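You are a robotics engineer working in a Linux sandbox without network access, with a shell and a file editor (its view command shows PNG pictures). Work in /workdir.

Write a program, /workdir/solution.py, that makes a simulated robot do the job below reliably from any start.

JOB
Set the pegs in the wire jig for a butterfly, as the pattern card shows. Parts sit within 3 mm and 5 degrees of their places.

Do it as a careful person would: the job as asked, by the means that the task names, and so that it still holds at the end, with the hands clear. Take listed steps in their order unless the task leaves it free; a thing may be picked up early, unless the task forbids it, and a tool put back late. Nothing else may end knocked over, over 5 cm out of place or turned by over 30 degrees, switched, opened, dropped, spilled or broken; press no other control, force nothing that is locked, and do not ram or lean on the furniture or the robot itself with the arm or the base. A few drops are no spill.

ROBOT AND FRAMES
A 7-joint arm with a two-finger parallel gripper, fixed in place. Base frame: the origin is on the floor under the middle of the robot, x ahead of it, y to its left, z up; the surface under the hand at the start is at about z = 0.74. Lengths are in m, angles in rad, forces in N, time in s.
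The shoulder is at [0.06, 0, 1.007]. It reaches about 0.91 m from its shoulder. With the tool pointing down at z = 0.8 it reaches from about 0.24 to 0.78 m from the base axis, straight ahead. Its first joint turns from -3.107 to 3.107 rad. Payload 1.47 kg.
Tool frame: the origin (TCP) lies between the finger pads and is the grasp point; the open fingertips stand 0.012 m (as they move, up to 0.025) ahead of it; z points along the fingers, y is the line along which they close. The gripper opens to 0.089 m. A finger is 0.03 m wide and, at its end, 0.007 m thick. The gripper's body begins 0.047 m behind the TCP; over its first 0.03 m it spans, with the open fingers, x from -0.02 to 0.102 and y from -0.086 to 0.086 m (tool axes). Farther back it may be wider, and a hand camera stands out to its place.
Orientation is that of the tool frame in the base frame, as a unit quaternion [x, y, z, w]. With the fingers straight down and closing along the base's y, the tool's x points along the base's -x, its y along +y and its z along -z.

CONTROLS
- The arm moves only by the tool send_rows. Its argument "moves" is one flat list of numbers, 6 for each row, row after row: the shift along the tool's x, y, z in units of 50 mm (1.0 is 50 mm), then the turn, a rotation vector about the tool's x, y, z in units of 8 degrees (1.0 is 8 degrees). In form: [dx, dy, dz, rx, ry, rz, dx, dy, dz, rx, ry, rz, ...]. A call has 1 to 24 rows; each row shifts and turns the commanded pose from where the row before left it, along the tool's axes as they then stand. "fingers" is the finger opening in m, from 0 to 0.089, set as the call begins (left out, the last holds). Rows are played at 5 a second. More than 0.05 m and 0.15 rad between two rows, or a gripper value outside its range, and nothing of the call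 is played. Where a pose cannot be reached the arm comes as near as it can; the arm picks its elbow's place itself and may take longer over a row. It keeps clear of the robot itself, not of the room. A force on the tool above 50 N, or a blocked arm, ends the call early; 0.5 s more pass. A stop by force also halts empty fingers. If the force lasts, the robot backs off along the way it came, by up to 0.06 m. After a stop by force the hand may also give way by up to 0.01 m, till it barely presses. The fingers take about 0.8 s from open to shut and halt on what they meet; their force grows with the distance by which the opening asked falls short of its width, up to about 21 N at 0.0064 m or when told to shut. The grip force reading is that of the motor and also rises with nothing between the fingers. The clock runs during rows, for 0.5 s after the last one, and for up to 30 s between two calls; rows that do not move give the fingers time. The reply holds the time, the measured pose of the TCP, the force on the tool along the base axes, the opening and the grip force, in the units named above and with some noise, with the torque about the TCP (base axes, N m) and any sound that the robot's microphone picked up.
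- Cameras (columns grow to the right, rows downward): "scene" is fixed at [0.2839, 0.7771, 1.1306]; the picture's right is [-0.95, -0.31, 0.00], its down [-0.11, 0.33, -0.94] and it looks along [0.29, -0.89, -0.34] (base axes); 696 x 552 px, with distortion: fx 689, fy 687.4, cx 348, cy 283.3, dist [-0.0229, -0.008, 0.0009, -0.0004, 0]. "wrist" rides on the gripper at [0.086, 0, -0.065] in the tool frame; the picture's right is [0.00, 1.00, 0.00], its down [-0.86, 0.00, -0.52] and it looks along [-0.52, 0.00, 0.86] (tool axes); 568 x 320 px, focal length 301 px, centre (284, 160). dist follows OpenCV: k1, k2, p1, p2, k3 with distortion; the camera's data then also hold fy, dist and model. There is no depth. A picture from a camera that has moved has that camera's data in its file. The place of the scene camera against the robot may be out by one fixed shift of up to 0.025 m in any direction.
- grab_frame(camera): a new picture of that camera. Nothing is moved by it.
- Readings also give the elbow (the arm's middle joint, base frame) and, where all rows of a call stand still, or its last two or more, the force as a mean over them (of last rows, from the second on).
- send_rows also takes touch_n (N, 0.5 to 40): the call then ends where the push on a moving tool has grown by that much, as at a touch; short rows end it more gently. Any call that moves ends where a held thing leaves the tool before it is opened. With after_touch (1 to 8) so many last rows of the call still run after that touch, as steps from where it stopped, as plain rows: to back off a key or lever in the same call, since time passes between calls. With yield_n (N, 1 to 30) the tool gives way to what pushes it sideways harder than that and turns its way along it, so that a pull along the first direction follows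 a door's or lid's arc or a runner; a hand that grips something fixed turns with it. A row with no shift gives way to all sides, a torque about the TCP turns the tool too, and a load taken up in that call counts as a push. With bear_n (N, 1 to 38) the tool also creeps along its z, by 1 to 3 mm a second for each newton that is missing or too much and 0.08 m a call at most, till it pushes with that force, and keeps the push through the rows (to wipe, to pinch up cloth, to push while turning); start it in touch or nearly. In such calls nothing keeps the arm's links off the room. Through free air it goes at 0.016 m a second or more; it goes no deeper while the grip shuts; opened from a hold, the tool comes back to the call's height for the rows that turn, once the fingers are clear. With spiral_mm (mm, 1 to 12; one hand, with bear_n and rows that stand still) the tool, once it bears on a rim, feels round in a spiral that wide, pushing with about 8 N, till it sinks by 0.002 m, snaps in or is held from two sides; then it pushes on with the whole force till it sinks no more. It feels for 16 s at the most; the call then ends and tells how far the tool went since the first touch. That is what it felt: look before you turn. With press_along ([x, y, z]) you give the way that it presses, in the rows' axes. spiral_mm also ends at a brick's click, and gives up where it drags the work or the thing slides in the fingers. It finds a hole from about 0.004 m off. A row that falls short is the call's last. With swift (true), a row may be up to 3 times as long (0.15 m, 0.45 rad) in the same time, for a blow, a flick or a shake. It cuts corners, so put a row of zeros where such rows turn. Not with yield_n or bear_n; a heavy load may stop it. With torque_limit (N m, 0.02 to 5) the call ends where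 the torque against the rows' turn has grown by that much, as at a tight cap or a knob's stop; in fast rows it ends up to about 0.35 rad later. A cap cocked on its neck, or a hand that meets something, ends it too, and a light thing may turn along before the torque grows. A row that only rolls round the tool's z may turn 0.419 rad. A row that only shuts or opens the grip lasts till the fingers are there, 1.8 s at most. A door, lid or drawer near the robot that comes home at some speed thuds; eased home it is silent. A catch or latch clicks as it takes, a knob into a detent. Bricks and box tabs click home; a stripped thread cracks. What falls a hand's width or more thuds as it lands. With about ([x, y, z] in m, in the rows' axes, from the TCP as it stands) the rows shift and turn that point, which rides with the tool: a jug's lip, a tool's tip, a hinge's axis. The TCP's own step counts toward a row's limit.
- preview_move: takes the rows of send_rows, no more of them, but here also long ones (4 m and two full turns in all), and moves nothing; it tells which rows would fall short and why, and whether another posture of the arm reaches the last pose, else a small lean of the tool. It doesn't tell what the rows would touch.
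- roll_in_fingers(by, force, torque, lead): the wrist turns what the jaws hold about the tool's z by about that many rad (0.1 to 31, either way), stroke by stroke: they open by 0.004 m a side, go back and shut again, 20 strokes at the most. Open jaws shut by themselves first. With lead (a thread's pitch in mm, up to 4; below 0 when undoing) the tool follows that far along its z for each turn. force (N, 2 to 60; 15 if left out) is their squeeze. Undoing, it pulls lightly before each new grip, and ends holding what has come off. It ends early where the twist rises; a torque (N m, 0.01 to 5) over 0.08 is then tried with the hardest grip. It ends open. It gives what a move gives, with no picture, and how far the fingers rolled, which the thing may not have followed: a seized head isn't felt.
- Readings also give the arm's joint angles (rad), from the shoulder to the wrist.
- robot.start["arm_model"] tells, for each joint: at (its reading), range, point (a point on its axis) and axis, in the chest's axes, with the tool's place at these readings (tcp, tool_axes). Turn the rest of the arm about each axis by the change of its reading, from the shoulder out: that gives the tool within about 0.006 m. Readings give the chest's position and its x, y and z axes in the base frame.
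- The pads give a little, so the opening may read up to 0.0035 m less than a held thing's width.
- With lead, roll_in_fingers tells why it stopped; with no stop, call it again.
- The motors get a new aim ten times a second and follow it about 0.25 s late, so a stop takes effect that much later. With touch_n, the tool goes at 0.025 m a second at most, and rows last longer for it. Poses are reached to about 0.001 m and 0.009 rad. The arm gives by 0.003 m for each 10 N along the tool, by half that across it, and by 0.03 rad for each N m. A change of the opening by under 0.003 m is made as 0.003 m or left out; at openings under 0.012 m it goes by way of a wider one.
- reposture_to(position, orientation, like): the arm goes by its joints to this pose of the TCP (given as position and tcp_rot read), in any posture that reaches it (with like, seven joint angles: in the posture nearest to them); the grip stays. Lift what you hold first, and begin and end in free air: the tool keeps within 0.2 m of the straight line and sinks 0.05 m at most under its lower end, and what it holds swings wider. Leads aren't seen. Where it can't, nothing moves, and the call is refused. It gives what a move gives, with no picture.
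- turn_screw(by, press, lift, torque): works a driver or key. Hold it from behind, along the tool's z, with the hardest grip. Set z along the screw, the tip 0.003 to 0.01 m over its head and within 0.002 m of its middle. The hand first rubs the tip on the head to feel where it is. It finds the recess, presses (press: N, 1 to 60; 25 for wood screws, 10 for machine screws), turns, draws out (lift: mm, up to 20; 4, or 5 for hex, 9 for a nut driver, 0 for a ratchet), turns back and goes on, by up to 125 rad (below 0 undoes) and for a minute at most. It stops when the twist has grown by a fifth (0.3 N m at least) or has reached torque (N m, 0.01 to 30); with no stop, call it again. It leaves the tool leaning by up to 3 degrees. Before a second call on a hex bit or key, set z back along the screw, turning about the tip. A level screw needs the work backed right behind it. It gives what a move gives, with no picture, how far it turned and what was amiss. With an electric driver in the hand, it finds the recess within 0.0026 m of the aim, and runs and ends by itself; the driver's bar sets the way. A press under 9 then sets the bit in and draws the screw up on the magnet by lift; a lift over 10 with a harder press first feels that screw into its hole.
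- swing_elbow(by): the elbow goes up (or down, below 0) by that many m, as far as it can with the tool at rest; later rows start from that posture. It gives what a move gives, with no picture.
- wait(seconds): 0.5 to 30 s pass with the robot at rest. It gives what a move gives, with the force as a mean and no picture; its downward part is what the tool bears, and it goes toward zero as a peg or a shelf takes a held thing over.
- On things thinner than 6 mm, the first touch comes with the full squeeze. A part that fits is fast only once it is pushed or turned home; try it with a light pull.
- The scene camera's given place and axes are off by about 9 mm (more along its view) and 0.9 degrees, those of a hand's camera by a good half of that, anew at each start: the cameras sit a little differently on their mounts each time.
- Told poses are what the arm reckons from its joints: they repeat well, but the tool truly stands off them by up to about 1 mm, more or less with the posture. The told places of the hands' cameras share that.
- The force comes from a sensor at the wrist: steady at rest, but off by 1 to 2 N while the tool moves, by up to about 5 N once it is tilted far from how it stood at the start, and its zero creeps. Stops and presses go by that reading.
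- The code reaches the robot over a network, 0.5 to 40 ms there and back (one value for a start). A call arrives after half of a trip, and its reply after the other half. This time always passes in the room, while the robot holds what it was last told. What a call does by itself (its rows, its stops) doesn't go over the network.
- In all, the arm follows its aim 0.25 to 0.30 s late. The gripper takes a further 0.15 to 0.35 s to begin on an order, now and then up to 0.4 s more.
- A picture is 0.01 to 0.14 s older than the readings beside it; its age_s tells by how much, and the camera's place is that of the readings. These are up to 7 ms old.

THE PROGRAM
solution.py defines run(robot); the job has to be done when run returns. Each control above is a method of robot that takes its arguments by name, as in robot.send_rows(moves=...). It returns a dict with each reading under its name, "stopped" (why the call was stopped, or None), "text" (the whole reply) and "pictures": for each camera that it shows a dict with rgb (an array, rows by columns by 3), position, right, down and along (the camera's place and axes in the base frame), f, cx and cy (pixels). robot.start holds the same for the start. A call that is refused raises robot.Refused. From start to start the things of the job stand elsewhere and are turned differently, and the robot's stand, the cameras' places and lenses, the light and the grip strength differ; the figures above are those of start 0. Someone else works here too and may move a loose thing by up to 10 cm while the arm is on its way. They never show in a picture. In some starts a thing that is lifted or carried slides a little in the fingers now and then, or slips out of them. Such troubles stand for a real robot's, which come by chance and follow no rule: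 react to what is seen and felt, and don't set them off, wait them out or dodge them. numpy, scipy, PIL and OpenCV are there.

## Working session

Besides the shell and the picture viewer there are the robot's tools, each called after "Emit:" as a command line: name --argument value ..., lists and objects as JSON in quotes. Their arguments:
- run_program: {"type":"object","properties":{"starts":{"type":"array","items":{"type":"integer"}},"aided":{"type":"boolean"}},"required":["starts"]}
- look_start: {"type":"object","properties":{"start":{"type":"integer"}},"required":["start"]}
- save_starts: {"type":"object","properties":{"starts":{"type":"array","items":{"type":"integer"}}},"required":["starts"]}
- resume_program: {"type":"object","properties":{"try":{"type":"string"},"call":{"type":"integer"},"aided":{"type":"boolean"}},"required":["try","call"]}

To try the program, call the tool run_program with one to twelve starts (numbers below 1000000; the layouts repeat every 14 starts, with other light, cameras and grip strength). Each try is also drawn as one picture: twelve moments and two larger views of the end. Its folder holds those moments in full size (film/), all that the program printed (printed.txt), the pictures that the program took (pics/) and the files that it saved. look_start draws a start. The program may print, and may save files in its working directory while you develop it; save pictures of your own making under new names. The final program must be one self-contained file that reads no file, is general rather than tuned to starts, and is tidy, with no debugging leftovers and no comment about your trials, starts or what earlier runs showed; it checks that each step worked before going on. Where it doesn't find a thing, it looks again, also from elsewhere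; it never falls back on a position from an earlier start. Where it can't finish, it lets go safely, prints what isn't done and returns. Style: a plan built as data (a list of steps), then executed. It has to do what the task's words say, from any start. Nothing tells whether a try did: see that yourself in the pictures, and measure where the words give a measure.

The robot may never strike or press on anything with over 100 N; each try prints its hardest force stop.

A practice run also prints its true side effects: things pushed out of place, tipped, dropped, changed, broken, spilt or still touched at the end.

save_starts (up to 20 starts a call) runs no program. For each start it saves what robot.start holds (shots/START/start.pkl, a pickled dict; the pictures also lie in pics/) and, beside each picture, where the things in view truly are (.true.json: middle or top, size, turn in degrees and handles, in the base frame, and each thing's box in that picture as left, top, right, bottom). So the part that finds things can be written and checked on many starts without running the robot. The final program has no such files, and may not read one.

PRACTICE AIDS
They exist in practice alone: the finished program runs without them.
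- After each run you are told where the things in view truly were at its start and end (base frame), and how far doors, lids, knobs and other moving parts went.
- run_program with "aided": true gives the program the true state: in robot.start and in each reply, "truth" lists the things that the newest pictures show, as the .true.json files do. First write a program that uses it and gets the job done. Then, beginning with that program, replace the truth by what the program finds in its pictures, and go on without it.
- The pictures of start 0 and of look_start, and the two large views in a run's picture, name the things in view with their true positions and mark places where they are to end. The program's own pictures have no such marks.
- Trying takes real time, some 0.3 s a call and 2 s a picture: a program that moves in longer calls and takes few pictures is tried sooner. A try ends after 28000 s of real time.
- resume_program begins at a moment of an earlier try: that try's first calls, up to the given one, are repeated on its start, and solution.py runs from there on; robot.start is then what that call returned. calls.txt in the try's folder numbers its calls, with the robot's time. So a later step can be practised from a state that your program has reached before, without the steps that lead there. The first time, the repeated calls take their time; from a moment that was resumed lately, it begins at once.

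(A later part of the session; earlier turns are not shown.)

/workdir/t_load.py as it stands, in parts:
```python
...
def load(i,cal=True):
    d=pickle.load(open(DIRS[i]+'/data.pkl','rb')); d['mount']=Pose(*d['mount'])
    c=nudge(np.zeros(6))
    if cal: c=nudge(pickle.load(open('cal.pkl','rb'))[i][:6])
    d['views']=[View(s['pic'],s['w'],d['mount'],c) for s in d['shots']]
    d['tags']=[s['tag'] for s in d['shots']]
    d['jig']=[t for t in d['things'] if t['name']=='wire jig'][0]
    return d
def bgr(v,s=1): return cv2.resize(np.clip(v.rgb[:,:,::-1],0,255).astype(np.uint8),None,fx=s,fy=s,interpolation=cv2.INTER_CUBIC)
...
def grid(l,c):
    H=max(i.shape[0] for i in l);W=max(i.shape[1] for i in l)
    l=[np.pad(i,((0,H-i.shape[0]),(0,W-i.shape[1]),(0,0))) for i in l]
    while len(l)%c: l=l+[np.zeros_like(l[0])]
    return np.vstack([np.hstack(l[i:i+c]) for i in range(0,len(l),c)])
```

View /workdir/v/a.png

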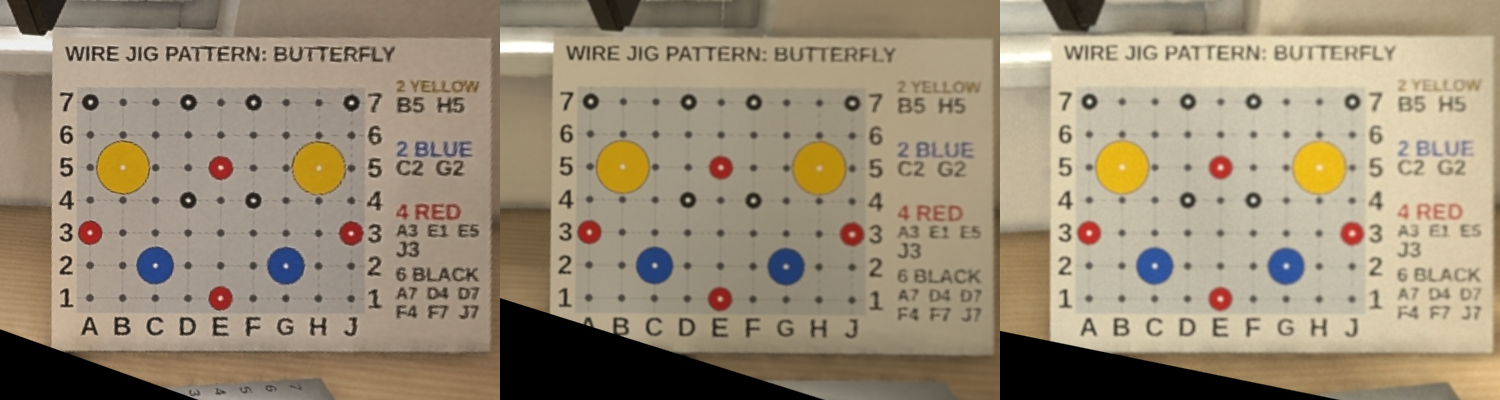

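```bash
cd /workdir; ls; cat build.py; cat src/a_base.py
```

```text
build.py
cal.pkl
lib.py
mg.py
mont.py
pics
runs
shots
solution.py
src
start0
t_cal.py
t_cal2.py
t_card0.py
t_col.py
t_crop.py
t_hand.py
t_jig.py
t_load.py
v
x_small.py
import glob,sys
src='\n\n'.join(open(f).read().rstrip('\n')+'\n' for f in sorted(glob.glob('/workdir/src/[a-z]_*.py')))
open('/workdir/lib.py','w').write(src)
if len(sys.argv)>1:
    extra=open(sys.argv[2]).read() if len(sys.argv)>2 else ''
    open('/workdir/solution.py','w').write(src+('\n\n'+extra if extra else ''))
"""Set the pegs in the wire jig as the pattern card shows.

All lengths are in metres and all angles in radians, in the robot's base frame unless said otherwise.
"""
import time
from dataclasses import dataclass, field, replace

import cv2
import numpy as np
from scipy import ndimage
from scipy.optimize import least_squares
from scipy.spatial import cKDTree
from scipy.spatial.transform import Rotation

MM = 0.001
DEG = np.pi / 180
UP = np.array([0.0, 0.0, 1.0])
TOOL_DOWN = np.diag([-1.0, 1.0, -1.0])

TABLE_Z = 0.74
HEAD_RADIUS = {"yellow": 18 * MM, "blue": 12.5 * MM, "red": 8 * MM, "black": 5.5 * MM}
HEAD_LENGTH = 20 * MM
PIN_LENGTH = 10 * MM
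PIN_RADIUS = 3 * MM

COLUMNS = "ABCDEFGHJ"
ROWS = 7
PITCH = 22 * MM
HOLE_RADIUS = 3.75 * MM
JIG_SIZE = np.array([230, 186, 16]) * MM
GRID = np.array([(i - 4, j - 3) for j in range(ROWS) for i in range(len(COLUMNS))], float)
HOLE_NAMES = [f"{column}{j + 1}" for j in range(ROWS) for column in COLUMNS]

BLOCK_SIZE = np.array([200, 110, 18]) * MM
BLOCK_HOLES = np.array([(-75, -30), (-25, -30), (25, -30), (75, -30), (-60, 28), (0, 28), (60, 28)]) * MM

FULL_OPENING = 0.089


class Trouble(Exception):
    """A step did not work out."""


# ---------------------------------------------------------------- geometry

def unit(v):
    return v / np.maximum(np.linalg.norm(v, axis=-1, keepdims=True), 1e-12)


def turn(vector):
    return Rotation.from_rotvec(vector).as_matrix()


def turn_vector(matrix):
    return Rotation.from_matrix(matrix).as_rotvec()


def heading(angle):
    return np.array([np.cos(angle), np.sin(angle), 0.0])


def wrap(angle):
    return (angle + np.pi) % (2 * np.pi) - np.pi


def angle_between(a, b):
    return np.arccos(np.clip(np.dot(a, b), -1, 1))


def across(axis):
    """Two unit vectors at right angles to an axis and to each other; the first is level."""
    side = np.cross(UP, axis)
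    side = unit(side) if np.linalg.norm(side) > 1e-6 else np.array([0.0, 1.0, 0.0])
    return side, np.cross(axis, side)


@dataclass
class Pose:
    p: np.ndarray
    R: np.ndarray

    def __matmul__(self, other):
        return Pose(self.p + self.R @ other.p, self.R @ other.R)

    def inverse(self):
        return Pose(-self.R.T @ self.p, self.R.T)

    def outward(self, points):
        """Points of this frame in the frame around it."""
        return points @ self.R.T + self.p

    def inward(self, points):
        """Points of the frame around it in this frame."""
        return (points - self.p) @ self.R

    def shifted(self, by):
        return Pose(self.p + by, self.R)

    @property
    def yaw(self):
        return np.arctan2(self.R[1, 0], self.R[0, 0])


def level_pose(x, y, z, yaw):
    return Pose(np.array([x, y, z], float), turn(UP * yaw))


def nudge(six):
    """The pose given by a shift and a rotation vector."""
    return Pose(np.asarray(six[:3], float), turn(six[3:6]))


HALF_TURN = level_pose(0, 0, 0, np.pi)


def tool_axes(yaw, lean=0.0):
    """Fingers down with the camera looking along yaw; a positive lean points them forward."""
    return turn(UP * yaw) @ turn([0, -lean, 0]) @ TOOL_DOWN


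def box_corners(low, high):
    return np.array([(x, y, z) for x in (low[0], high[0]) for y in (low[1], high[1]) for z in (low[2], high[2])])


def box_distance(points, low, high):
    """Signed distance from a box that is square to the points' axes."""
    over = np.maximum(np.asarray(low) - points, points - np.asarray(high))
    return np.linalg.norm(np.maximum(over, 0), axis=-1) + np.minimum(over.max(axis=-1), 0)


# ---------------------------------------------------------------- the hand and the arm

def fingertip(opening):
    """How far the fingertips stand ahead of the TCP; they swing on a linkage."""
    return np.sqrt(0.055 ** 2 - (opening / 2 - 0.009) ** 2) - 0.0295


def finger_boxes(opening):
    """Blade, root and linkage of both fingers as (low, high) corners in the tool frame."""
    tip, boxes = fingertip(opening), []
    for half_width, thickness, back, front in ((15, 7, 42, 0), (15, 13, 55, 16), (12, 43, 95, 50)):
        for side in (1, -1):
            y = sorted((side * opening / 2, side * (opening / 2 + thickness * MM)))
            boxes.append(((-half_width * MM, y[0], tip - back * MM), (half_width * MM, y[1], tip - front * MM)))
    return boxes


BODY_BOXES = [
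    ((-0.022, -0.052, -0.080), (0.022, 0.052, -0.047)),
    ((-0.038, -0.052, -0.150), (0.038, 0.052, -0.080)),
    ((-0.053, -0.020, -0.115), (-0.020, 0.020, -0.072)),
    ((0.070, -0.016, -0.095), (0.106, 0.016, -0.054)),
    ((-0.042, -0.042, -0.290), (0.042, 0.042, -0.150)),
]


class Kinematics:
    """Forward and inverse kinematics for many poses at once, with the elbow kept up."""

    LAST_JOINT_LIMIT = 2.88

    def __init__(self, start):
        model, chest = start["arm_model"], np.array(start["chest position"])
        self.at = np.array(model["at"])
        self.limits = np.array(model["range"])
        self.points = np.array(model["point"]) + chest
        self.axes = unit(np.array(model["axis"]))
        self.tool = Pose(np.array(model["tcp"]) + chest, turn(turn_vector(np.array(model["tool_axes"]).T)))

    def forward(self, q):
        """TCP positions, tool axes, and each joint's point and axis, for rows of joint angles."""
        R, p, points, axes = np.tile(np.eye(3), (len(q), 1, 1)), np.zeros((len(q), 3)), [], []
        for i in range(7):
            points.append(R @ self.points[i] + p)
            axes.append(R @ self.axes[i])
            R = R @ turn(np.outer(q[:, i] - self.at[i], self.axes[i]))
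            p = points[-1] - R @ self.points[i]
        return R @ self.tool.p + p, R @ self.tool.R, np.stack(points, 1), np.stack(axes, 1)

    def solve(self, poses):
        """Joint angles for each pose, and whether they reach it well inside the joints' limits."""
        p, R = np.array([pose.p for pose in poses]), np.array([pose.R for pose in poses])
        offset = p - self.points[0]
        q = np.tile([0.0, 0.35, 0.0, 1.9, 0.0, 0.9, 0.0], (len(p), 1))
        q[:, 0] = np.arctan2(offset[:, 1], offset[:, 0])
        miss = Rotation.from_matrix(self.forward(q)[1].transpose(0, 2, 1) @ R).as_quat()
        q[:, 6] = 2 * np.arctan2(miss[:, 2], miss[:, 3])
        for step in range(40):
            q[:, 6] = wrap(q[:, 6])
            now_p, now_R, points, axes = self.forward(q)
            error = np.hstack([p - now_p, 0.3 * turn_vector(R @ now_R.transpose(0, 2, 1))])
            J = np.concatenate([np.cross(axes, now_p[:, None] - points), 0.3 * axes], 2)
            inverse = J @ np.linalg.inv(J.transpose(0, 2, 1) @ J + (1e-3 if step < 10 else 2e-5) * np.eye(6))
            wish = np.zeros_like(q)
            if step < 32:
                wish[:, 2] = -0.5 * q[:, 2]
                if step >= 12:
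                    wish[:, 6] = -4 * np.sign(q[:, 6]) * np.maximum(np.abs(q[:, 6]) - 2.7, 0)
            error_left = error - np.einsum("nj,njk->nk", wish, J)
            change = wish + np.einsum("njk,nk->nj", inverse, error_left)
            q += change * np.minimum(1, 0.35 / np.abs(change).max(axis=1, keepdims=True))
        inside = ((q > self.limits[:, 0] + 0.15) & (q < self.limits[:, 1] - 0.15)).all(axis=1)
        easy = (np.abs(q[:, 6]) < self.LAST_JOINT_LIMIT) & (np.abs(q[:, 2]) < 0.8) & (q[:, 3] > 0.68)
        return q, inside & easy & (np.abs(q[:, 4]) < 2.2) & (np.linalg.norm(error, axis=1) < 5e-4)
```

```bash
cd /workdir; cat src/b_view.py; cat src/dev_collect.py; cat src/dev_kin.py; cat t_load.py; cat t_cal.py
```

```text
# ---------------------------------------------------------------- pictures

class View:
    """One picture of the wrist camera, with the pose that it was taken from."""

    def __init__(self, picture, opening, mount, correction):
        self.rgb = picture["rgb"].astype(np.float32)
        self.focal = picture["f"]
        self.centre = np.array([picture["cx"], picture["cy"]]) - 0.5
        self.size = np.array(self.rgb.shape[1::-1])
        axes = np.array([picture["right"], picture["down"], picture["along"]]).T
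        self.told = Pose(np.array(picture["position"], float), turn(turn_vector(axes)))
        self.tool = self.told @ mount.inverse()
        self.opening = opening
        self.shade = np.log(self.rgb.mean(axis=2) + 12)
        self.warmth = cv2.GaussianBlur(np.log((self.rgb[..., 0] + 12) / (self.rgb[..., 2] + 12)), (0, 0), 1)
        self.calibrate(correction)

    def calibrate(self, correction):
        self.camera = self.told @ correction
        fingers = [self.tool.outward(box_corners(*box)) for box in finger_boxes(self.opening)]
        self.fingers = self.cover(fingers, 0)
        self.free = 1 - self.cover(fingers, 5)

    def project(self, points):
        local = self.camera.inward(points)
        return local[..., :2] / np.maximum(local[..., 2:], 1e-3) * self.focal + self.centre

    def rays(self, pixels):
        flat = (np.asarray(pixels, float) - self.centre) / self.focal
        return unit(np.concatenate([flat, np.ones_like(flat[..., :1])], axis=-1)) @ self.camera.R.T

    def at_height(self, pixels, z):
        rays = self.rays(pixels)
        return self.camera.p + rays * (z - self.camera.p[2]) / np.minimum(rays[..., 2:], -1e-3)

    def scale(self, point):
        """Pixels per metre at a point."""
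        return self.focal / np.maximum(self.camera.inward(point)[..., 2], 1e-3)

    def cover(self, solids, margin):
        """A mask of the convex solids given by their corners, grown by so many pixels."""
        mask = np.zeros(self.rgb.shape[:2], np.uint8)
        for corners in solids:
            corners = corners[self.camera.inward(corners)[:, 2] > 0.01]
            if len(corners) > 2:
                cv2.fillConvexPoly(mask, cv2.convexHull(np.rint(self.project(corners) * 8).astype(np.int32)), 1, shift=3)
        return cv2.dilate(mask, np.ones((2 * margin + 1,) * 2, np.uint8)).astype(np.float32)

    def shows(self, points):
        """Whether points are in the picture and not behind the fingers."""
        return sample(self.free, self.project(points)) > 0.99


def sample(image, pixels):
    """The image at fractional pixels; zero outside it."""
    flat = np.asarray(pixels, np.float32).reshape(-1, 2)
    padded = np.resize(flat, (len(flat) // 512 + 1, 512, 2)) if len(flat) else np.zeros((1, 512, 2), np.float32)
    values = cv2.remap(image, padded, None, cv2.INTER_LINEAR).reshape(-1, *image.shape[2:])
    return values[:len(flat)].reshape(pixels.shape[:-1] + image.shape[2:])


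def dark_spots(view, z, radius, contrast):
    """Small dark spots of about that radius on the level plane at z."""
    step = radius / 3
    middle = view.at_height(view.centre, z)
    span = np.arange(-1, 1, step / 0.36) * 0.36
    plane = np.stack(np.broadcast_arrays(middle[0] + span[:, None], middle[1] + span, z), axis=-1)
    pixels = view.project(plane)
    shade = sample(view.shade, pixels)
    usable = ndimage.minimum_filter(sample(view.free, pixels), 9) > 0.99
    hollow = cv2.morphologyEx(cv2.GaussianBlur(shade, (0, 0), 0.8), cv2.MORPH_BLACKHAT,
                              cv2.getStructuringElement(cv2.MORPH_ELLIPSE, (11, 11)))
    hollow = cv2.GaussianBlur(hollow, (0, 0), 1.8)
    ring = np.zeros((15, 15), np.uint8)
    cv2.circle(ring, (7, 7), 7, 1)
    peaks = (hollow == ndimage.maximum_filter(hollow, 9)) & (hollow > contrast) & usable
    peaks &= (cv2.dilate(hollow, ring) < 0.7 * hollow) & (view.scale(plane) * radius > 1.2)
    return plane[peaks]


def match_pattern(view, spots, pattern, z, span, stretch):
    """Level poses at which a pattern of holes fits the spots, as (score, pose), the best first.

    A hole that has its spot counts for a pose, and one in plain view that has none counts against it.
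    Pairs of spots that lie span apart give the guesses; stretch is the share by which the height may be off.
    """
    tolerance = 3 * MM
    steps = pattern[:, None] - pattern
    firsts, seconds = np.nonzero(np.abs(np.linalg.norm(steps, axis=2) - span) < MM)
    pairs = spots[:, None, :2] - spots[:, :2]
    heads, tails = np.nonzero(np.triu(np.abs(np.linalg.norm(pairs, axis=2) - span) < 1.5 * MM + stretch * span))
    if not len(heads):
        return []
    some = np.linspace(0, len(heads) - 1, min(len(heads), 5000 // len(firsts))).astype(int)
    holes, marks = pattern @ [1, 1j], spots[:, :2] @ [1, 1j]
    spin = (marks[heads[some]] - marks[tails[some]])[:, None] / (holes[firsts] - holes[seconds])
    shift = (marks[heads[some], None] - spin * holes[firsts]).ravel()
    spin = spin.ravel()
    tree = cKDTree(spots[:, :2])
    for reach in (2 * tolerance, 2 * tolerance, tolerance, tolerance):
        placed = shift[:, None] + spin[:, None] * holes
        points = np.stack([placed.real, placed.imag, np.full(placed.shape, z)], axis=-1)
        gap, nearest = tree.query(points[..., :2], distance_upper_bound=reach)
        hit = np.isfinite(gap)
        share = hit / np.maximum(hit.sum(axis=1, keepdims=True), 1)
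        found = marks[np.where(hit, nearest, 0)]
        hole_mean, found_mean = share @ holes, (share * found).sum(axis=1)
        arms = holes - hole_mean[:, None]
        spin = (share * found * np.conj(arms)).sum(axis=1) / ((share * np.abs(arms) ** 2).sum(axis=1) + 1e-12) + 1e-12
        spin *= np.clip(np.abs(spin), 1 - stretch, 1 + stretch) / np.abs(spin)
        shift = found_mean - spin * hole_mean
    score = np.where(hit, 1 - 0.5 * (np.minimum(gap, reach) / reach) ** 2, -0.5 * view.shows(points)).sum(axis=1)
    centres = view.camera.p + (np.c_[shift.real, shift.imag, np.full(len(shift), z)] - view.camera.p) / np.abs(spin)[:, None]
    return [(score[i], level_pose(*centres[i], np.angle(spin[i]))) for i in np.argsort(-score)[:200]]


def hole_pixels(view, holes, radius, reach):
    """Where the rims of level holes really lie in the picture, and how clear each of them is."""
    step = reach / 12
    spokes = np.array([heading(a) for a in np.arange(20) * 18 * DEG])
    radii = radius + np.arange(-19, 20) * step
    profile = sample(view.shade, view.project(holes[:, None, None] + spokes[:, None] * radii[:, None]))
    slope = ndimage.gaussian_filter1d(profile, 0.25 * MM / step, axis=2, order=1) * MM / step
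    edge = np.sqrt(np.maximum(slope, -0.5 * slope) + 0.01) * (radii > 0)
    shifts = np.array([(x, y, 0) for x in range(-12, 13) for y in range(-12, 13)], float)
    along = shifts @ spokes.T
    index = np.rint(along + 19).astype(int)
    score = edge[:, np.arange(20), index].mean(axis=2)
    weight = np.maximum(score - 0.9 * score.max(axis=1, keepdims=True), 0) + 1e-12
    centres = holes + weight @ shifts * step / weight.sum(axis=1, keepdims=True)
    clarity = score.max(axis=1) * view.shows(holes[:, None] + spokes * 1.5 * radius).all(axis=1)
    return view.project(centres), clarity


def fit_holes(view, pose, pattern, radius, usable=True, free_tilt=False):
    """The pose of a plate that fits the rims of its holes, and how many of them agree with it."""
    flat = np.c_[pattern, np.zeros(len(pattern))]
    stiffness = np.array([1, 1, 30, 30, 30, 1] if free_tilt else [1, 1, 3e3, 2e3, 2e3, 1], float)
    agree = np.zeros(len(pattern), bool)
    for reach in (3 * MM, 1.2 * MM):
        pixels, clarity = hole_pixels(view, pose.outward(flat), radius, reach)
        good = (clarity > 0.25) & usable
        if good.sum() < 3:
            return pose, 0
        def misses(six, base=pose):
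            return view.project((base @ nudge(six)).outward(flat[good])) - pixels[good]
        six = least_squares(lambda six: np.r_[misses(six).ravel(), six * stiffness], np.zeros(6),
                            loss="soft_l1", f_scale=0.3, x_scale=[MM] * 3 + [0.01] * 3).x
        agree = np.linalg.norm(misses(six), axis=1) < 0.9
        pose = pose @ nudge(six)
    return pose, int(agree.sum())


def ink(view, pose, y):
    """How much print there is along a line in the jig's long margin; None if that is out of view."""
    strip = np.stack(np.broadcast_arrays(np.arange(-95, 96)[:, None] * MM, y + np.arange(-5, 6) * MM, 0), axis=-1)
    points = pose.outward(strip)
    shown = view.shows(points).all(axis=1)
    if shown.sum() < 90:
        return None
    shade = sample(view.shade, view.project(points))
    return np.abs(shade - ndimage.median_filter(shade, (25, 1)))[shown].mean()


def off_plate(view, pose):
    """How many points just inside the jig's outline, at this pose, have another hue than its middle."""
    middles = pose.outward(np.c_[(GRID + 0.5) * PITCH, np.zeros(len(GRID))])
    x, y = JIG_SIZE[:2] / 2 - 5 * MM
    rim = pose.outward(np.array([point for t in np.linspace(-1, 1, 12)
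                                 for point in ((t * x, y, 0), (t * x, -y, 0), (x, t * y, 0), (-x, t * y, 0))]))
    inside, border = (sample(view.warmth, view.project(points[view.shows(points)])) for points in (middles, rim))
    return np.sum(np.abs(border - np.median(inside)) > 0.2) if len(inside) else len(rim)


def find_jig(view, z, stretch, before=None):
    """The pose of the jig's top, with x along the letters and y along the numbers, or None.

    The letters stand beside row 1 only, which tells the way round; if they can't be seen, the pose before does.
    """
    matches = match_pattern(view, dark_spots(view, z, HOLE_RADIUS, 0.07), GRID * PITCH, z, PITCH, stretch)
    distinct = []
    for score, pose in matches:
        if score > max(12, matches[0][0] - 12) and not any(same_plate(pose, other) for _, other in distinct):
            distinct.append((score - 0.7 * off_plate(view, pose), pose))
    if not distinct:
        return None
    best = max(score for score, _ in distinct)
    likely = [pose for score, pose in distinct if score > best - 3]
    if before is not None:
        known = [pose for pose in likely if same_plate(pose, before, 11 * MM + stretch * 0.02)]
        if known:
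            return known[0] if np.cos(known[0].yaw - before.yaw) > 0 else known[0] @ HALF_TURN
    near, far = (ink(view, likely[0], side * (JIG_SIZE[1] / 2 - 8 * MM)) for side in (-1, 1))
    if len(likely) > 1 or near is None or far is None or max(near, far) < 1.5 * min(near, far):
        return None
    return likely[0] if near > far else likely[0] @ HALF_TURN


def same_plate(a, b, within=8 * MM):
    return np.linalg.norm((a.p - b.p)[:2]) < within and abs(np.sin(a.yaw - b.yaw)) < 0.1


def solve_hand_eye(sightings, jig):
    """The camera's true pose against its told one, and the jig's pose, from (view, jig as seen) pairs."""
    def misses(x):
        correction, plate = nudge(x), level_pose(*x[6:])
        out = [x[:3] / (0.01), x[3:6] / (1 * DEG)]
        for view, seen in sightings:
            now = view.told @ correction @ view.camera.inverse() @ seen
            out += [(now.p - plate.p) / (0.4 * MM), turn_vector(now.R @ plate.R.T) / (0.12 * DEG)]
        return np.concatenate(out)
    fit = least_squares(misses, np.r_[np.zeros(6), jig.p, jig.yaw], loss="soft_l1", f_scale=2, x_scale=MM)
    return nudge(fit.x), level_pose(*fit.x[6:]), np.sqrt(np.mean(fit.fun[6:] ** 2))
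import sys,time,pickle; sys.path.insert(0,'/workdir/src')
from a_base import *
def run(robot):
    K=Kinematics(robot.start); st={'r':robot.start}
    c=robot.start['pictures']['wrist']
    mount=Pose(np.array(robot.start['position']),K.tool.R).inverse()@Pose(np.array(c['position']),np.array([c['right'],c['down'],c['along']]).T)
    shots=[]
    things={}
    def note(r):
        for t in r.get('truth',[]): things[(t['name'],tuple(t['centre']))]=t
    note(robot.start)
    def go(P,q):
        now=np.array(st['r']['joint angles'])
        path=K.forward(np.linspace(now,q,15))[0]
        if path[:,2].min()<0.80:
            print('low path',path[:,2].min()); st['r']=robot.send_rows(moves=[0,0,-1,0,0,0])
        st['r']=robot.reposture_to(position=list(P.p),orientation=list(Rotation.from_matrix(P.R).as_quat()),like=list(q))
    def shot(tag):
        time.sleep(0.25); r=robot.grab_frame(camera='wrist'); note(r)
        shots.append(dict(tag=tag,pic=r['pictures']['wrist'],truth=r['truth'],w=st['r']['gripper_width'],q=st['r']['joint angles']))
    def look(tag,X,d,opts):
        Ps=[]
        for yaw,lean in opts:
            R=tool_axes(yaw*DEG,lean*DEG); ray=R@mount.R@unit(np.array([0,-0.12,1]))
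            Ps.append(Pose(np.array(X)-d*ray-R@mount.p,R))
        q,ok=K.solve(Ps)
        if not ok.any(): print('none',tag); return
        i=int(np.argmax(ok)); go(Ps[i],q[i]); shot(tag)
        0 and print(tag,opts[i],Ps[i].p.round(3),np.round(st['r']['joint angles'],2),np.abs(q[i]-st['r']['joint angles']).max().round(2),st['r']['stopped'] or '')
    def near(y,ls=(0,10,20)): return [(y+dy,l) for l in ls for dy in (0,15,-15,30,-30)]
    look('over',[0.60,0.03,0.74],0.42,near(-20,(0,)))
    jig=[t for t in things.values() if t['name']=='wire jig'][0]; J=np.array(jig['centre'])+[0,0,0.008]
    look('card',J+[0.22,0,0.10],0.45,near(-20,(35,)))
    look('jig',J,0.26,near(-20))
    look('jig',J,0.17,near(-20,(15,25)))
    look('jig',J,0.22,near(-80,(-10,0)))
    look('jig',J,0.17,near(-130,(0,-10)))
    look('jig',J,0.22,near(80,(0,10)))
    look('jig',J,0.15,near(30,(0,10)))
    for side in (1,-1):
        B=np.array([J[0]+0.0,J[1]+side*0.27,0.75])
        az=np.degrees(np.arctan2(B[1],B[0]-0.06))
        look('side',B,0.36,near(az-20*side))
        bl=[t for t in things.values() if 'block' in t['name'] and (t['centre'][1]-J[1])*side>0]
        if bl: B=np.array(bl[0]['centre'])
        look('block',B,0.27,near(-20*side if side>0 else 10,(-10,0,10)))
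        look('block',B+[0,0.03*side,0],0.27,near(90*side,(-10,0,10)))
        look('block',B-[0,0.03*side,0],0.27,near(-60*side,(-10,0,10)))
        pegs=sorted([t for t in things.values() if 'jig peg' in t['name'] and (t['centre'][1]-J[1])*side>0],key=lambda t:t['centre'][1])
        for k,t in enumerate(pegs):
            X=np.array(t['centre']); az=np.degrees(np.arctan2(X[1],X[0]-0.06))
            look('peg',X,0.135,near(az-side*(25 if k%2 else 70),(0,10,20,30)))
    pickle.dump(dict(shots=shots,mount=(mount.p,mount.R),things=list(things.values()),start={k:v for k,v in robot.start.items() if k!='pictures'}),open('data.pkl','wb'))
    0 and print([t for t in things.values() if 'peg' not in t['name'] or 'block' in t['name']])
import numpy as np
from scipy.spatial.transform import Rotation as Rot
def rv(v): return Rot.from_rotvec(v).as_matrix()
def log(R): return Rot.from_matrix(R).as_rotvec()
DOWN=np.diag([-1.,1,-1])
def Rz(d): return rv([0,0,np.radians(d)])
def Ry(d): return rv([0,np.radians(d),0])
class Kin:
    def __init__(s,start):
        m=start['arm_model']; s.at=np.array(m['at']); s.lim=np.array(m['range'])
        c=np.array(start['chest position'])
        s.pt=np.array(m['point'])+c; s.ax=np.array(m['axis']); s.ax/=np.linalg.norm(s.ax,axis=1)[:,None]
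        s.tcp=np.array(m['tcp'])+c; s.R=np.array(m['tool_axes']).T
    def fk(s,q):
        R=np.eye(3);t=np.zeros(3);P=[];A=[]
        for i in range(7):
            P.append(R@s.pt[i]+t);A.append(R@s.ax[i])
            Q=rv(s.ax[i]*(q[i]-s.at[i])); t=t+R@(s.pt[i]-Q@s.pt[i]); R=R@Q
        return R@s.tcp+t,R@s.R,np.array(P),np.array(A)
    def ik(s,p,R,q,fix=(2,)):
        q=np.array(q,float)
        for it in range(100):
            t,Q,P,A=s.fk(q)
            e=np.r_[p-t,0.3*log(R@Q.T)]
            J=np.vstack([np.cross(A,t-P).T,0.3*A.T]); J[:,list(fix)]=0
            d=J.T@np.linalg.solve(J@J.T+1e-4*np.eye(6),e); q+=d*min(1,0.4/np.abs(d).max())
        return q,np.linalg.norm(e)
def rows_to(p0,R0,p1,R1,step=0.04,ang=0.13,n=1):
    w=log(R0.T@R1)
    n=int(max(n,np.ceil(np.linalg.norm(p1-p0)/step),np.ceil(np.linalg.norm(w)/ang)))
    out=[];R=R0
    for i in range(n):
        out.append(list(R.T@(p1-p0)/n/0.05)+list(w/n/np.radians(8))); R=R@rv(w/n)
    return out
def pose(r): return np.array(r['position'],float), Rot.from_quat(r['tcp_rot']).as_matrix()
import pickle,glob,os,sys
os.system('python3 /workdir/build.py')
from lib import *
import lib
np.set_printoptions(suppress=True,linewidth=200,precision=2)
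DIRS=['runs/005_start0']+[f'runs/006_start{i}' for i in range(1,13)]
def load(i,cal=True):
    d=pickle.load(open(DIRS[i]+'/data.pkl','rb')); d['mount']=Pose(*d['mount'])
    c=nudge(np.zeros(6))
    if cal: c=nudge(pickle.load(open('cal.pkl','rb'))[i][:6])
    d['views']=[View(s['pic'],s['w'],d['mount'],c) for s in d['shots']]
    d['tags']=[s['tag'] for s in d['shots']]
    d['jig']=[t for t in d['things'] if t['name']=='wire jig'][0]
    return d
def bgr(v,s=1): return cv2.resize(np.clip(v.rgb[:,:,::-1],0,255).astype(np.uint8),None,fx=s,fy=s,interpolation=cv2.INTER_CUBIC)
def dots(im,px,s=1,col=(0,255,0),r=1):
    for u in np.reshape(px,(-1,2)):
        if np.abs(u).max()<5000: cv2.circle(im,tuple(np.rint(((u+.5)*s-.5)*16).astype(int)),r*16,col,-1,shift=4)
def grid(l,c):
    H=max(i.shape[0] for i in l);W=max(i.shape[1] for i in l)
    l=[np.pad(i,((0,H-i.shape[0]),(0,W-i.shape[1]),(0,0))) for i in l]
    while len(l)%c: l=l+[np.zeros_like(l[0])]
    return np.vstack([np.hstack(l[i:i+c]) for i in range(0,len(l),c)])
from t_load import *
cal={}
for i in range(13):
    d=load(i,False); J=d['jig']; S=[]; jig=None
    vs=[v for v,t in zip(d['views'],d['tags']) if t in('over','jig')]
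    corr=nudge(np.zeros(6))
    for v in vs:
        v.calibrate(corr)
        p=find_jig(v,0.756,0.15,jig)
        if p is None: print('  none'); continue
        p,n=fit_holes(v,p,GRID*PITCH,HOLE_RADIUS,free_tilt=True); S.append((v,p))
        corr,jig,rms=solve_hand_eye(S,p)
    res=[(v.told@corr@v.camera.inverse()@p).p-jig.p for v,p in S]
    rr=[turn_vector((v.told@corr@v.camera.inverse()@p).R@jig.R.T) for v,p in S]
    cal[i]=np.r_[corr.p,turn_vector(corr.R),jig.p,jig.yaw]
    print(i,len(S),corr.p*1000,turn_vector(corr.R)/DEG,'jig err',(jig.p-J['centre']-[0,0,.008])*1000,round(wrap(jig.yaw-J['yaw']*DEG)/DEG,1),'rms %.2f'%rms,np.std(res,0)*1000,np.sqrt(np.mean(np.square(rr),0))/DEG)
pickle.dump(cal,open('cal.pkl','wb'))
# hole profile + residual field
rad=np.arange(1.5,5.6,0.25)*MM;prof=[];U=[];Rz=[]
for i in range(13):
    d=load(i); jig=level_pose(*cal[i][6:])
    for v,t in zip(d['views'],d['tags']):
        if t!='jig': continue
        p,n=fit_holes(v,jig,GRID*PITCH,HOLE_RADIUS,free_tilt=True)
        H=p.outward(np.c_[GRID*PITCH,np.zeros(63)]); px,cl=hole_pixels(v,H,HOLE_RADIUS,1.2*MM); ok=cl>0.25
        U.append(px[ok]-v.centre);Rz.append((px-v.project(H))[ok])
        H=H[ok&(v.scale(H)>2000)]
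        sp=np.array([heading(a) for a in np.arange(20)*18*DEG])
        if len(H): prof.append(sample(v.rgb[...,1],v.project(H[:,None,None]+sp[:,None]*rad[:,None])).mean((0,1)))
pr=np.mean(prof,0);print(np.c_[(rad[1:]+rad[:-1])*500,np.diff(pr)].T)
U=np.vstack(U);Rz=np.vstack(Rz);r=np.linalg.norm(U,axis=1);rad=(U*Rz).sum(1)/r
print('px rms',Rz.std(0),[round(rad[(r>a)&(r<a+40)].mean(),2) for a in range(0,300,40)])
```

```bash
cd /workdir; cat > t_v.py <<'E'
from t_load import *
d=load(5)
print(d['tags'])
for t in d['things']: print({k:v for k,v in t.items() if k not in('box',)})
idx=[0,1,2,8,9,12]
cv2.imwrite('v/a.png',grid([bgr(d['views'][i]) for i in idx],2))
E
python3 t_v.py
```

```text
['over', 'card', 'jig', 'jig', 'jig', 'jig', 'jig', 'jig', 'side', 'block', 'block', 'block', 'peg', 'peg', 'peg', 'peg', 'peg', 'peg', 'peg', 'side', 'block', 'block', 'block', 'peg', 'peg', 'peg', 'peg', 'peg', 'peg', 'peg']
{'name': 'wire jig', 'centre': [0.558, 0.04, 0.748], 'size': [0.23, 0.186, 0.016], 'yaw': 180.0, 'tilt': 0, 'foot_top_z': [0.74, 0.756]}
{'name': 'yellow jig peg', 'centre': [0.603, 0.178, 0.755], 'size': [0.036, 0.036, 0.03], 'yaw': -130.0, 'tilt': 39, 'foot_top_z': [0.728, 0.782]}
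{'name': 'yellow jig peg', 'centre': [0.658, -0.159, 0.754], 'size': [0.036, 0.036, 0.03], 'yaw': 154.0, 'tilt': 33, 'foot_top_z': [0.729, 0.779]}
{'name': 'blue jig peg', 'centre': [0.694, -0.292, 0.755], 'size': [0.025, 0.025, 0.03], 'yaw': -10.0, 'tilt': 180, 'foot_top_z': [0.74, 0.77]}
{'name': 'blue jig peg', 'centre': [0.604, 0.419, 0.752], 'size': [0.025, 0.025, 0.03], 'yaw': 5.0, 'tilt': 90, 'foot_top_z': [0.738, 0.767]}
{'name': 'red jig peg', 'centre': [0.503, 0.326, 0.748], 'size': [0.016, 0.016, 0.03], 'yaw': -98.0, 'tilt': 90, 'foot_top_z': [0.738, 0.757]}
{'name': 'red jig peg', 'centre': [0.568, -0.348, 0.755], 'size': [0.016, 0.016, 0.03], 'yaw': -161.0, 'tilt': 0, 'foot_top_z': [0.74, 0.77]}
{'name': 'red jig peg', 'centre': [0.513, 0.199, 0.748], 'size': [0.016, 0.016, 0.03], 'yaw': -89.0, 'tilt': 90, 'foot_top_z': [0.738, 0.757]}
{'name': 'red jig peg', 'centre': [0.513, -0.165, 0.755], 'size': [0.016, 0.016, 0.03], 'yaw': 108.0, 'tilt': 0, 'foot_top_z': [0.74, 0.77]}
{'name': 'black jig peg', 'centre': [0.664, 0.322, 0.755], 'size': [0.011, 0.011, 0.03], 'yaw': 56.0, 'tilt': 0, 'foot_top_z': [0.74, 0.77]}
{'name': 'black jig peg', 'centre': [0.568, -0.119, 0.755], 'size': [0.011, 0.011, 0.03], 'yaw': 101.0, 'tilt': 0, 'foot_top_z': [0.74, 0.77]}
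{'name': 'black jig peg', 'centre': [0.665, 0.278, 0.755], 'size': [0.011, 0.011, 0.03], 'yaw': -135.0, 'tilt': 0, 'foot_top_z': [0.74, 0.77]}
{'name': 'black jig peg', 'centre': [0.518, -0.223, 0.745], 'size': [0.011, 0.011, 0.03], 'yaw': 88.0, 'tilt': 90, 'foot_top_z': [0.738, 0.753]}
{'name': 'black jig peg', 'centre': [0.515, 0.269, 0.755], 'size': [0.011, 0.011, 0.03], 'yaw': 97.0, 'tilt': 0, 'foot_top_z': [0.74, 0.77]}
{'name': 'black jig peg', 'centre': [0.614, -0.109, 0.755], 'size': [0.011, 0.011, 0.03], 'yaw': 173.0, 'tilt': 0, 'foot_top_z': [0.74, 0.77]}
{'name': 'dark peg block', 'centre': [0.588, -0.23, 0.749], 'size': [0.2, 0.11, 0.018], 'yaw': -90.0, 'tilt': 0, 'foot_top_z': [0.74, 0.758]}
{'name': 'pale peg block', 'centre': [0.588, 0.29, 0.749], 'size': [0.2, 0.11, 0.018], 'yaw': -90.0, 'tilt': 0, 'foot_top_z': [0.74, 0.758]}
```

View /workdir/v/a.png

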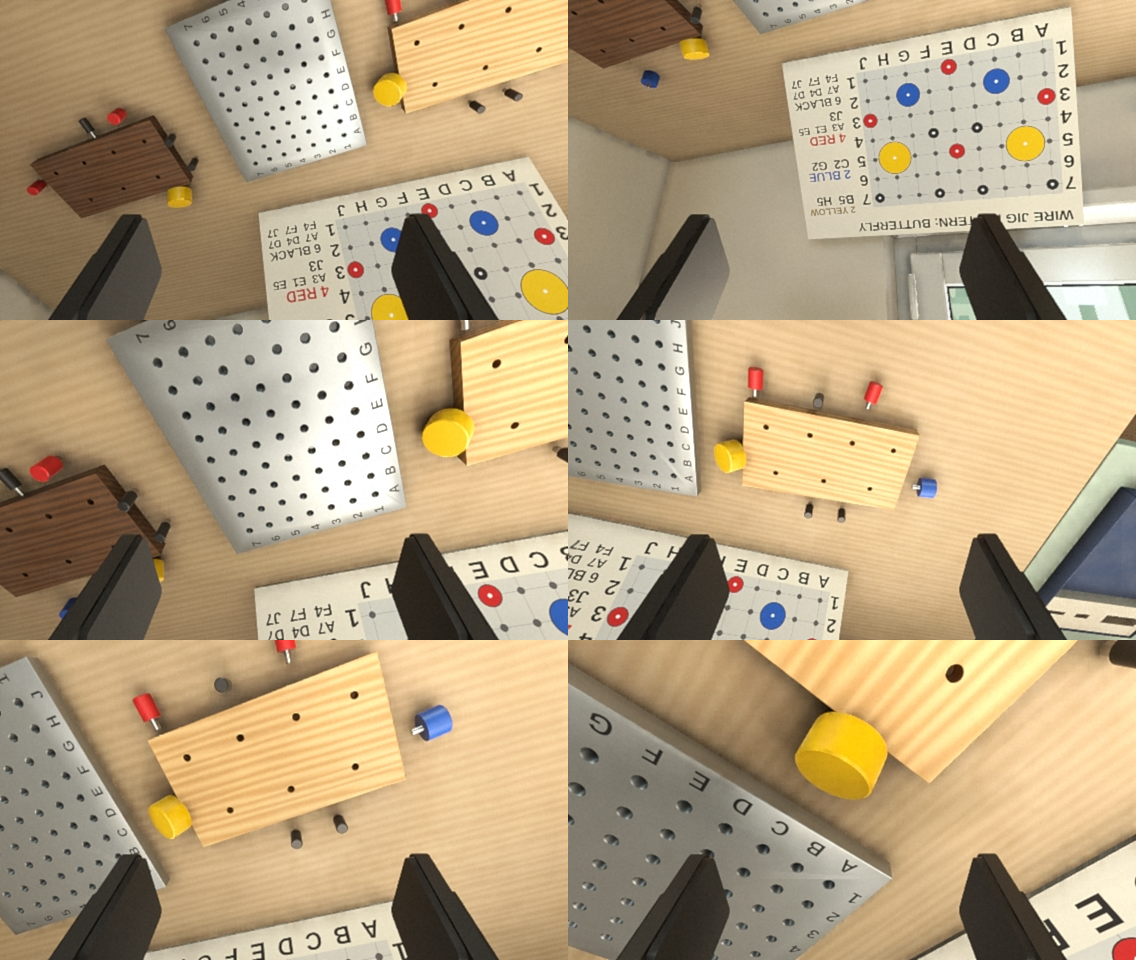

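```bash
cd /workdir; cat x_small.py; grep -rh "commanded" runs/*/printed.txt | cut -c1-600 | sort | uniq | head -8; ls runs | head -30; cat runs/007*/calls.txt | head -5
```

```text
def run(robot):
    np.set_printoptions(suppress=True,linewidth=200,precision=2)
    K=Kinematics(robot.start); f=open('log.txt','w')
    mount=Pose(np.array([.0862,0,-.0643]),np.eye(3))
    P=Pose(np.array([0.60,0.03,0.80]),tool_axes(-30*DEG)); q,ok=K.solve([P])
    robot.reposture_to(position=list(P.p+[0,0,.05]),orientation=list(Rotation.from_matrix(P.R).as_quat()),like=list(q[0]))
    r=robot.reposture_to(position=list(P.p),orientation=list(Rotation.from_matrix(P.R).as_quat()),like=list(q[0]))
    jig=None;first=None;tot=np.zeros(3)
    for k,d in enumerate([(0,0,0)]+[(0.2,0,0)]*6+[(0,0.2,0)]*6+[(0,0,0.2)]*4+[(-0.3,-0.3,0)]*4+[(0,0,0)]*2):
        tot+=d
        r=robot.send_rows(moves=list(P.R.T@np.array(d)/50)+[0,0,0]); time.sleep(0.25)
        v=View(robot.grab_frame(camera='wrist')['pictures']['wrist'],0.089,Pose(np.array([.0862,0,-.0643]),turn(np.array([-24.4,-24.4,87.57])*DEG)),nudge(np.zeros(6)))
        if jig is None: jig=find_jig(v,0.756,0.15,level_pose(.608,.03,.756,-np.pi/2)) or match_pattern(v,dark_spots(v,.756,HOLE_RADIUS,.07),GRID*PITCH,.756,PITCH,.15)[0][1]
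        jig,n=fit_holes(v,jig,GRID*PITCH,HOLE_RADIUS,free_tilt=True)
        true=v.told.p-jig.p
        if first is None: first=true
        print(tot,'read',(np.array(r['position'])-P.p)*1000,'camtold',(v.tool.p-P.p)*1000,'true cam',(true-first)*1000,'rot read',turn_vector(Rotation.from_quat(r['tcp_rot']).as_matrix()@P.R.T)*1000,'cam',turn_vector(v.tool.R@P.R.T)*1000,file=f)
touch 0.0 0.0 [0.4198, -0.0006, 0.7645] [0.0, -0.1, 0.6] stopped in row 7: the force on the tool changed by as much as was asked; the commanded pose now lies on the row's line, as far along as the tool got 66.8
touch 0.011 0.0106 [0.4193, 0.0005, 0.7654] [-0.2, -0.2, 0.8] stopped in row 7: the force on the tool changed by as much as was asked; the commanded pose now lies on the row's line, as far along as the tool got 61.0
touch 0.016 0.016 [0.4203, 0.0001, 0.7656] [-0.1, -0.3, 0.3] stopped in row 7: the force on the tool changed by as much as was asked; the commanded pose now lies on the row's line, as far along as the tool got 55.2
touch 0.025 0.0247 [0.4196, -0.0, 0.7654] [-0.2, -0.4, 0.8] stopped in row 7: the force on the tool changed by as much as was asked; the commanded pose now lies on the row's line, as far along as the tool got 49.5
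touch 0.036 0.0361 [0.4198, -0.0001, 0.7646] [-0.4, -0.2, 0.8] stopped in row 7: the force on the tool changed by as much as was asked; the commanded pose now lies on the row's line, as far along as the tool got 43.8
touch 0.045 0.0448 [0.4205, -0.0, 0.7636] [-0.2, -0.4, 1.0] stopped in row 8: the force on the tool changed by as much as was asked; the commanded pose now lies on the row's line, as far along as the tool got 38.0
touch 0.06 0.06 [0.4198, -0.0006, 0.7613] [-0.2, -0.4, 0.9] stopped in row 9: the force on the tool changed by as much as was asked; the commanded pose now lies on the row's line, as far along as the tool got 32.0
touch 0.089 0.0889 [0.4196, 0.0001, 0.7528] [-0.2, 0.0, 1.0] stopped in row 13: the force on the tool changed by as much as was asked; the commanded pose now lies on the row's line, as far along as the tool got 25.9
002_start1
003_start0
004_start0
005_start0
006_start1
006_start10
006_start11
006_start12
006_start2
006_start3
006_start4
006_start5
006_start6
006_start7
006_start8
006_start9
007_start4
1 6.3 s reposture_to
2 7.2 s reposture_to
3 7.9 s send_rows
4 8.2 s grab_frame
5 9.2 s send_rows
```

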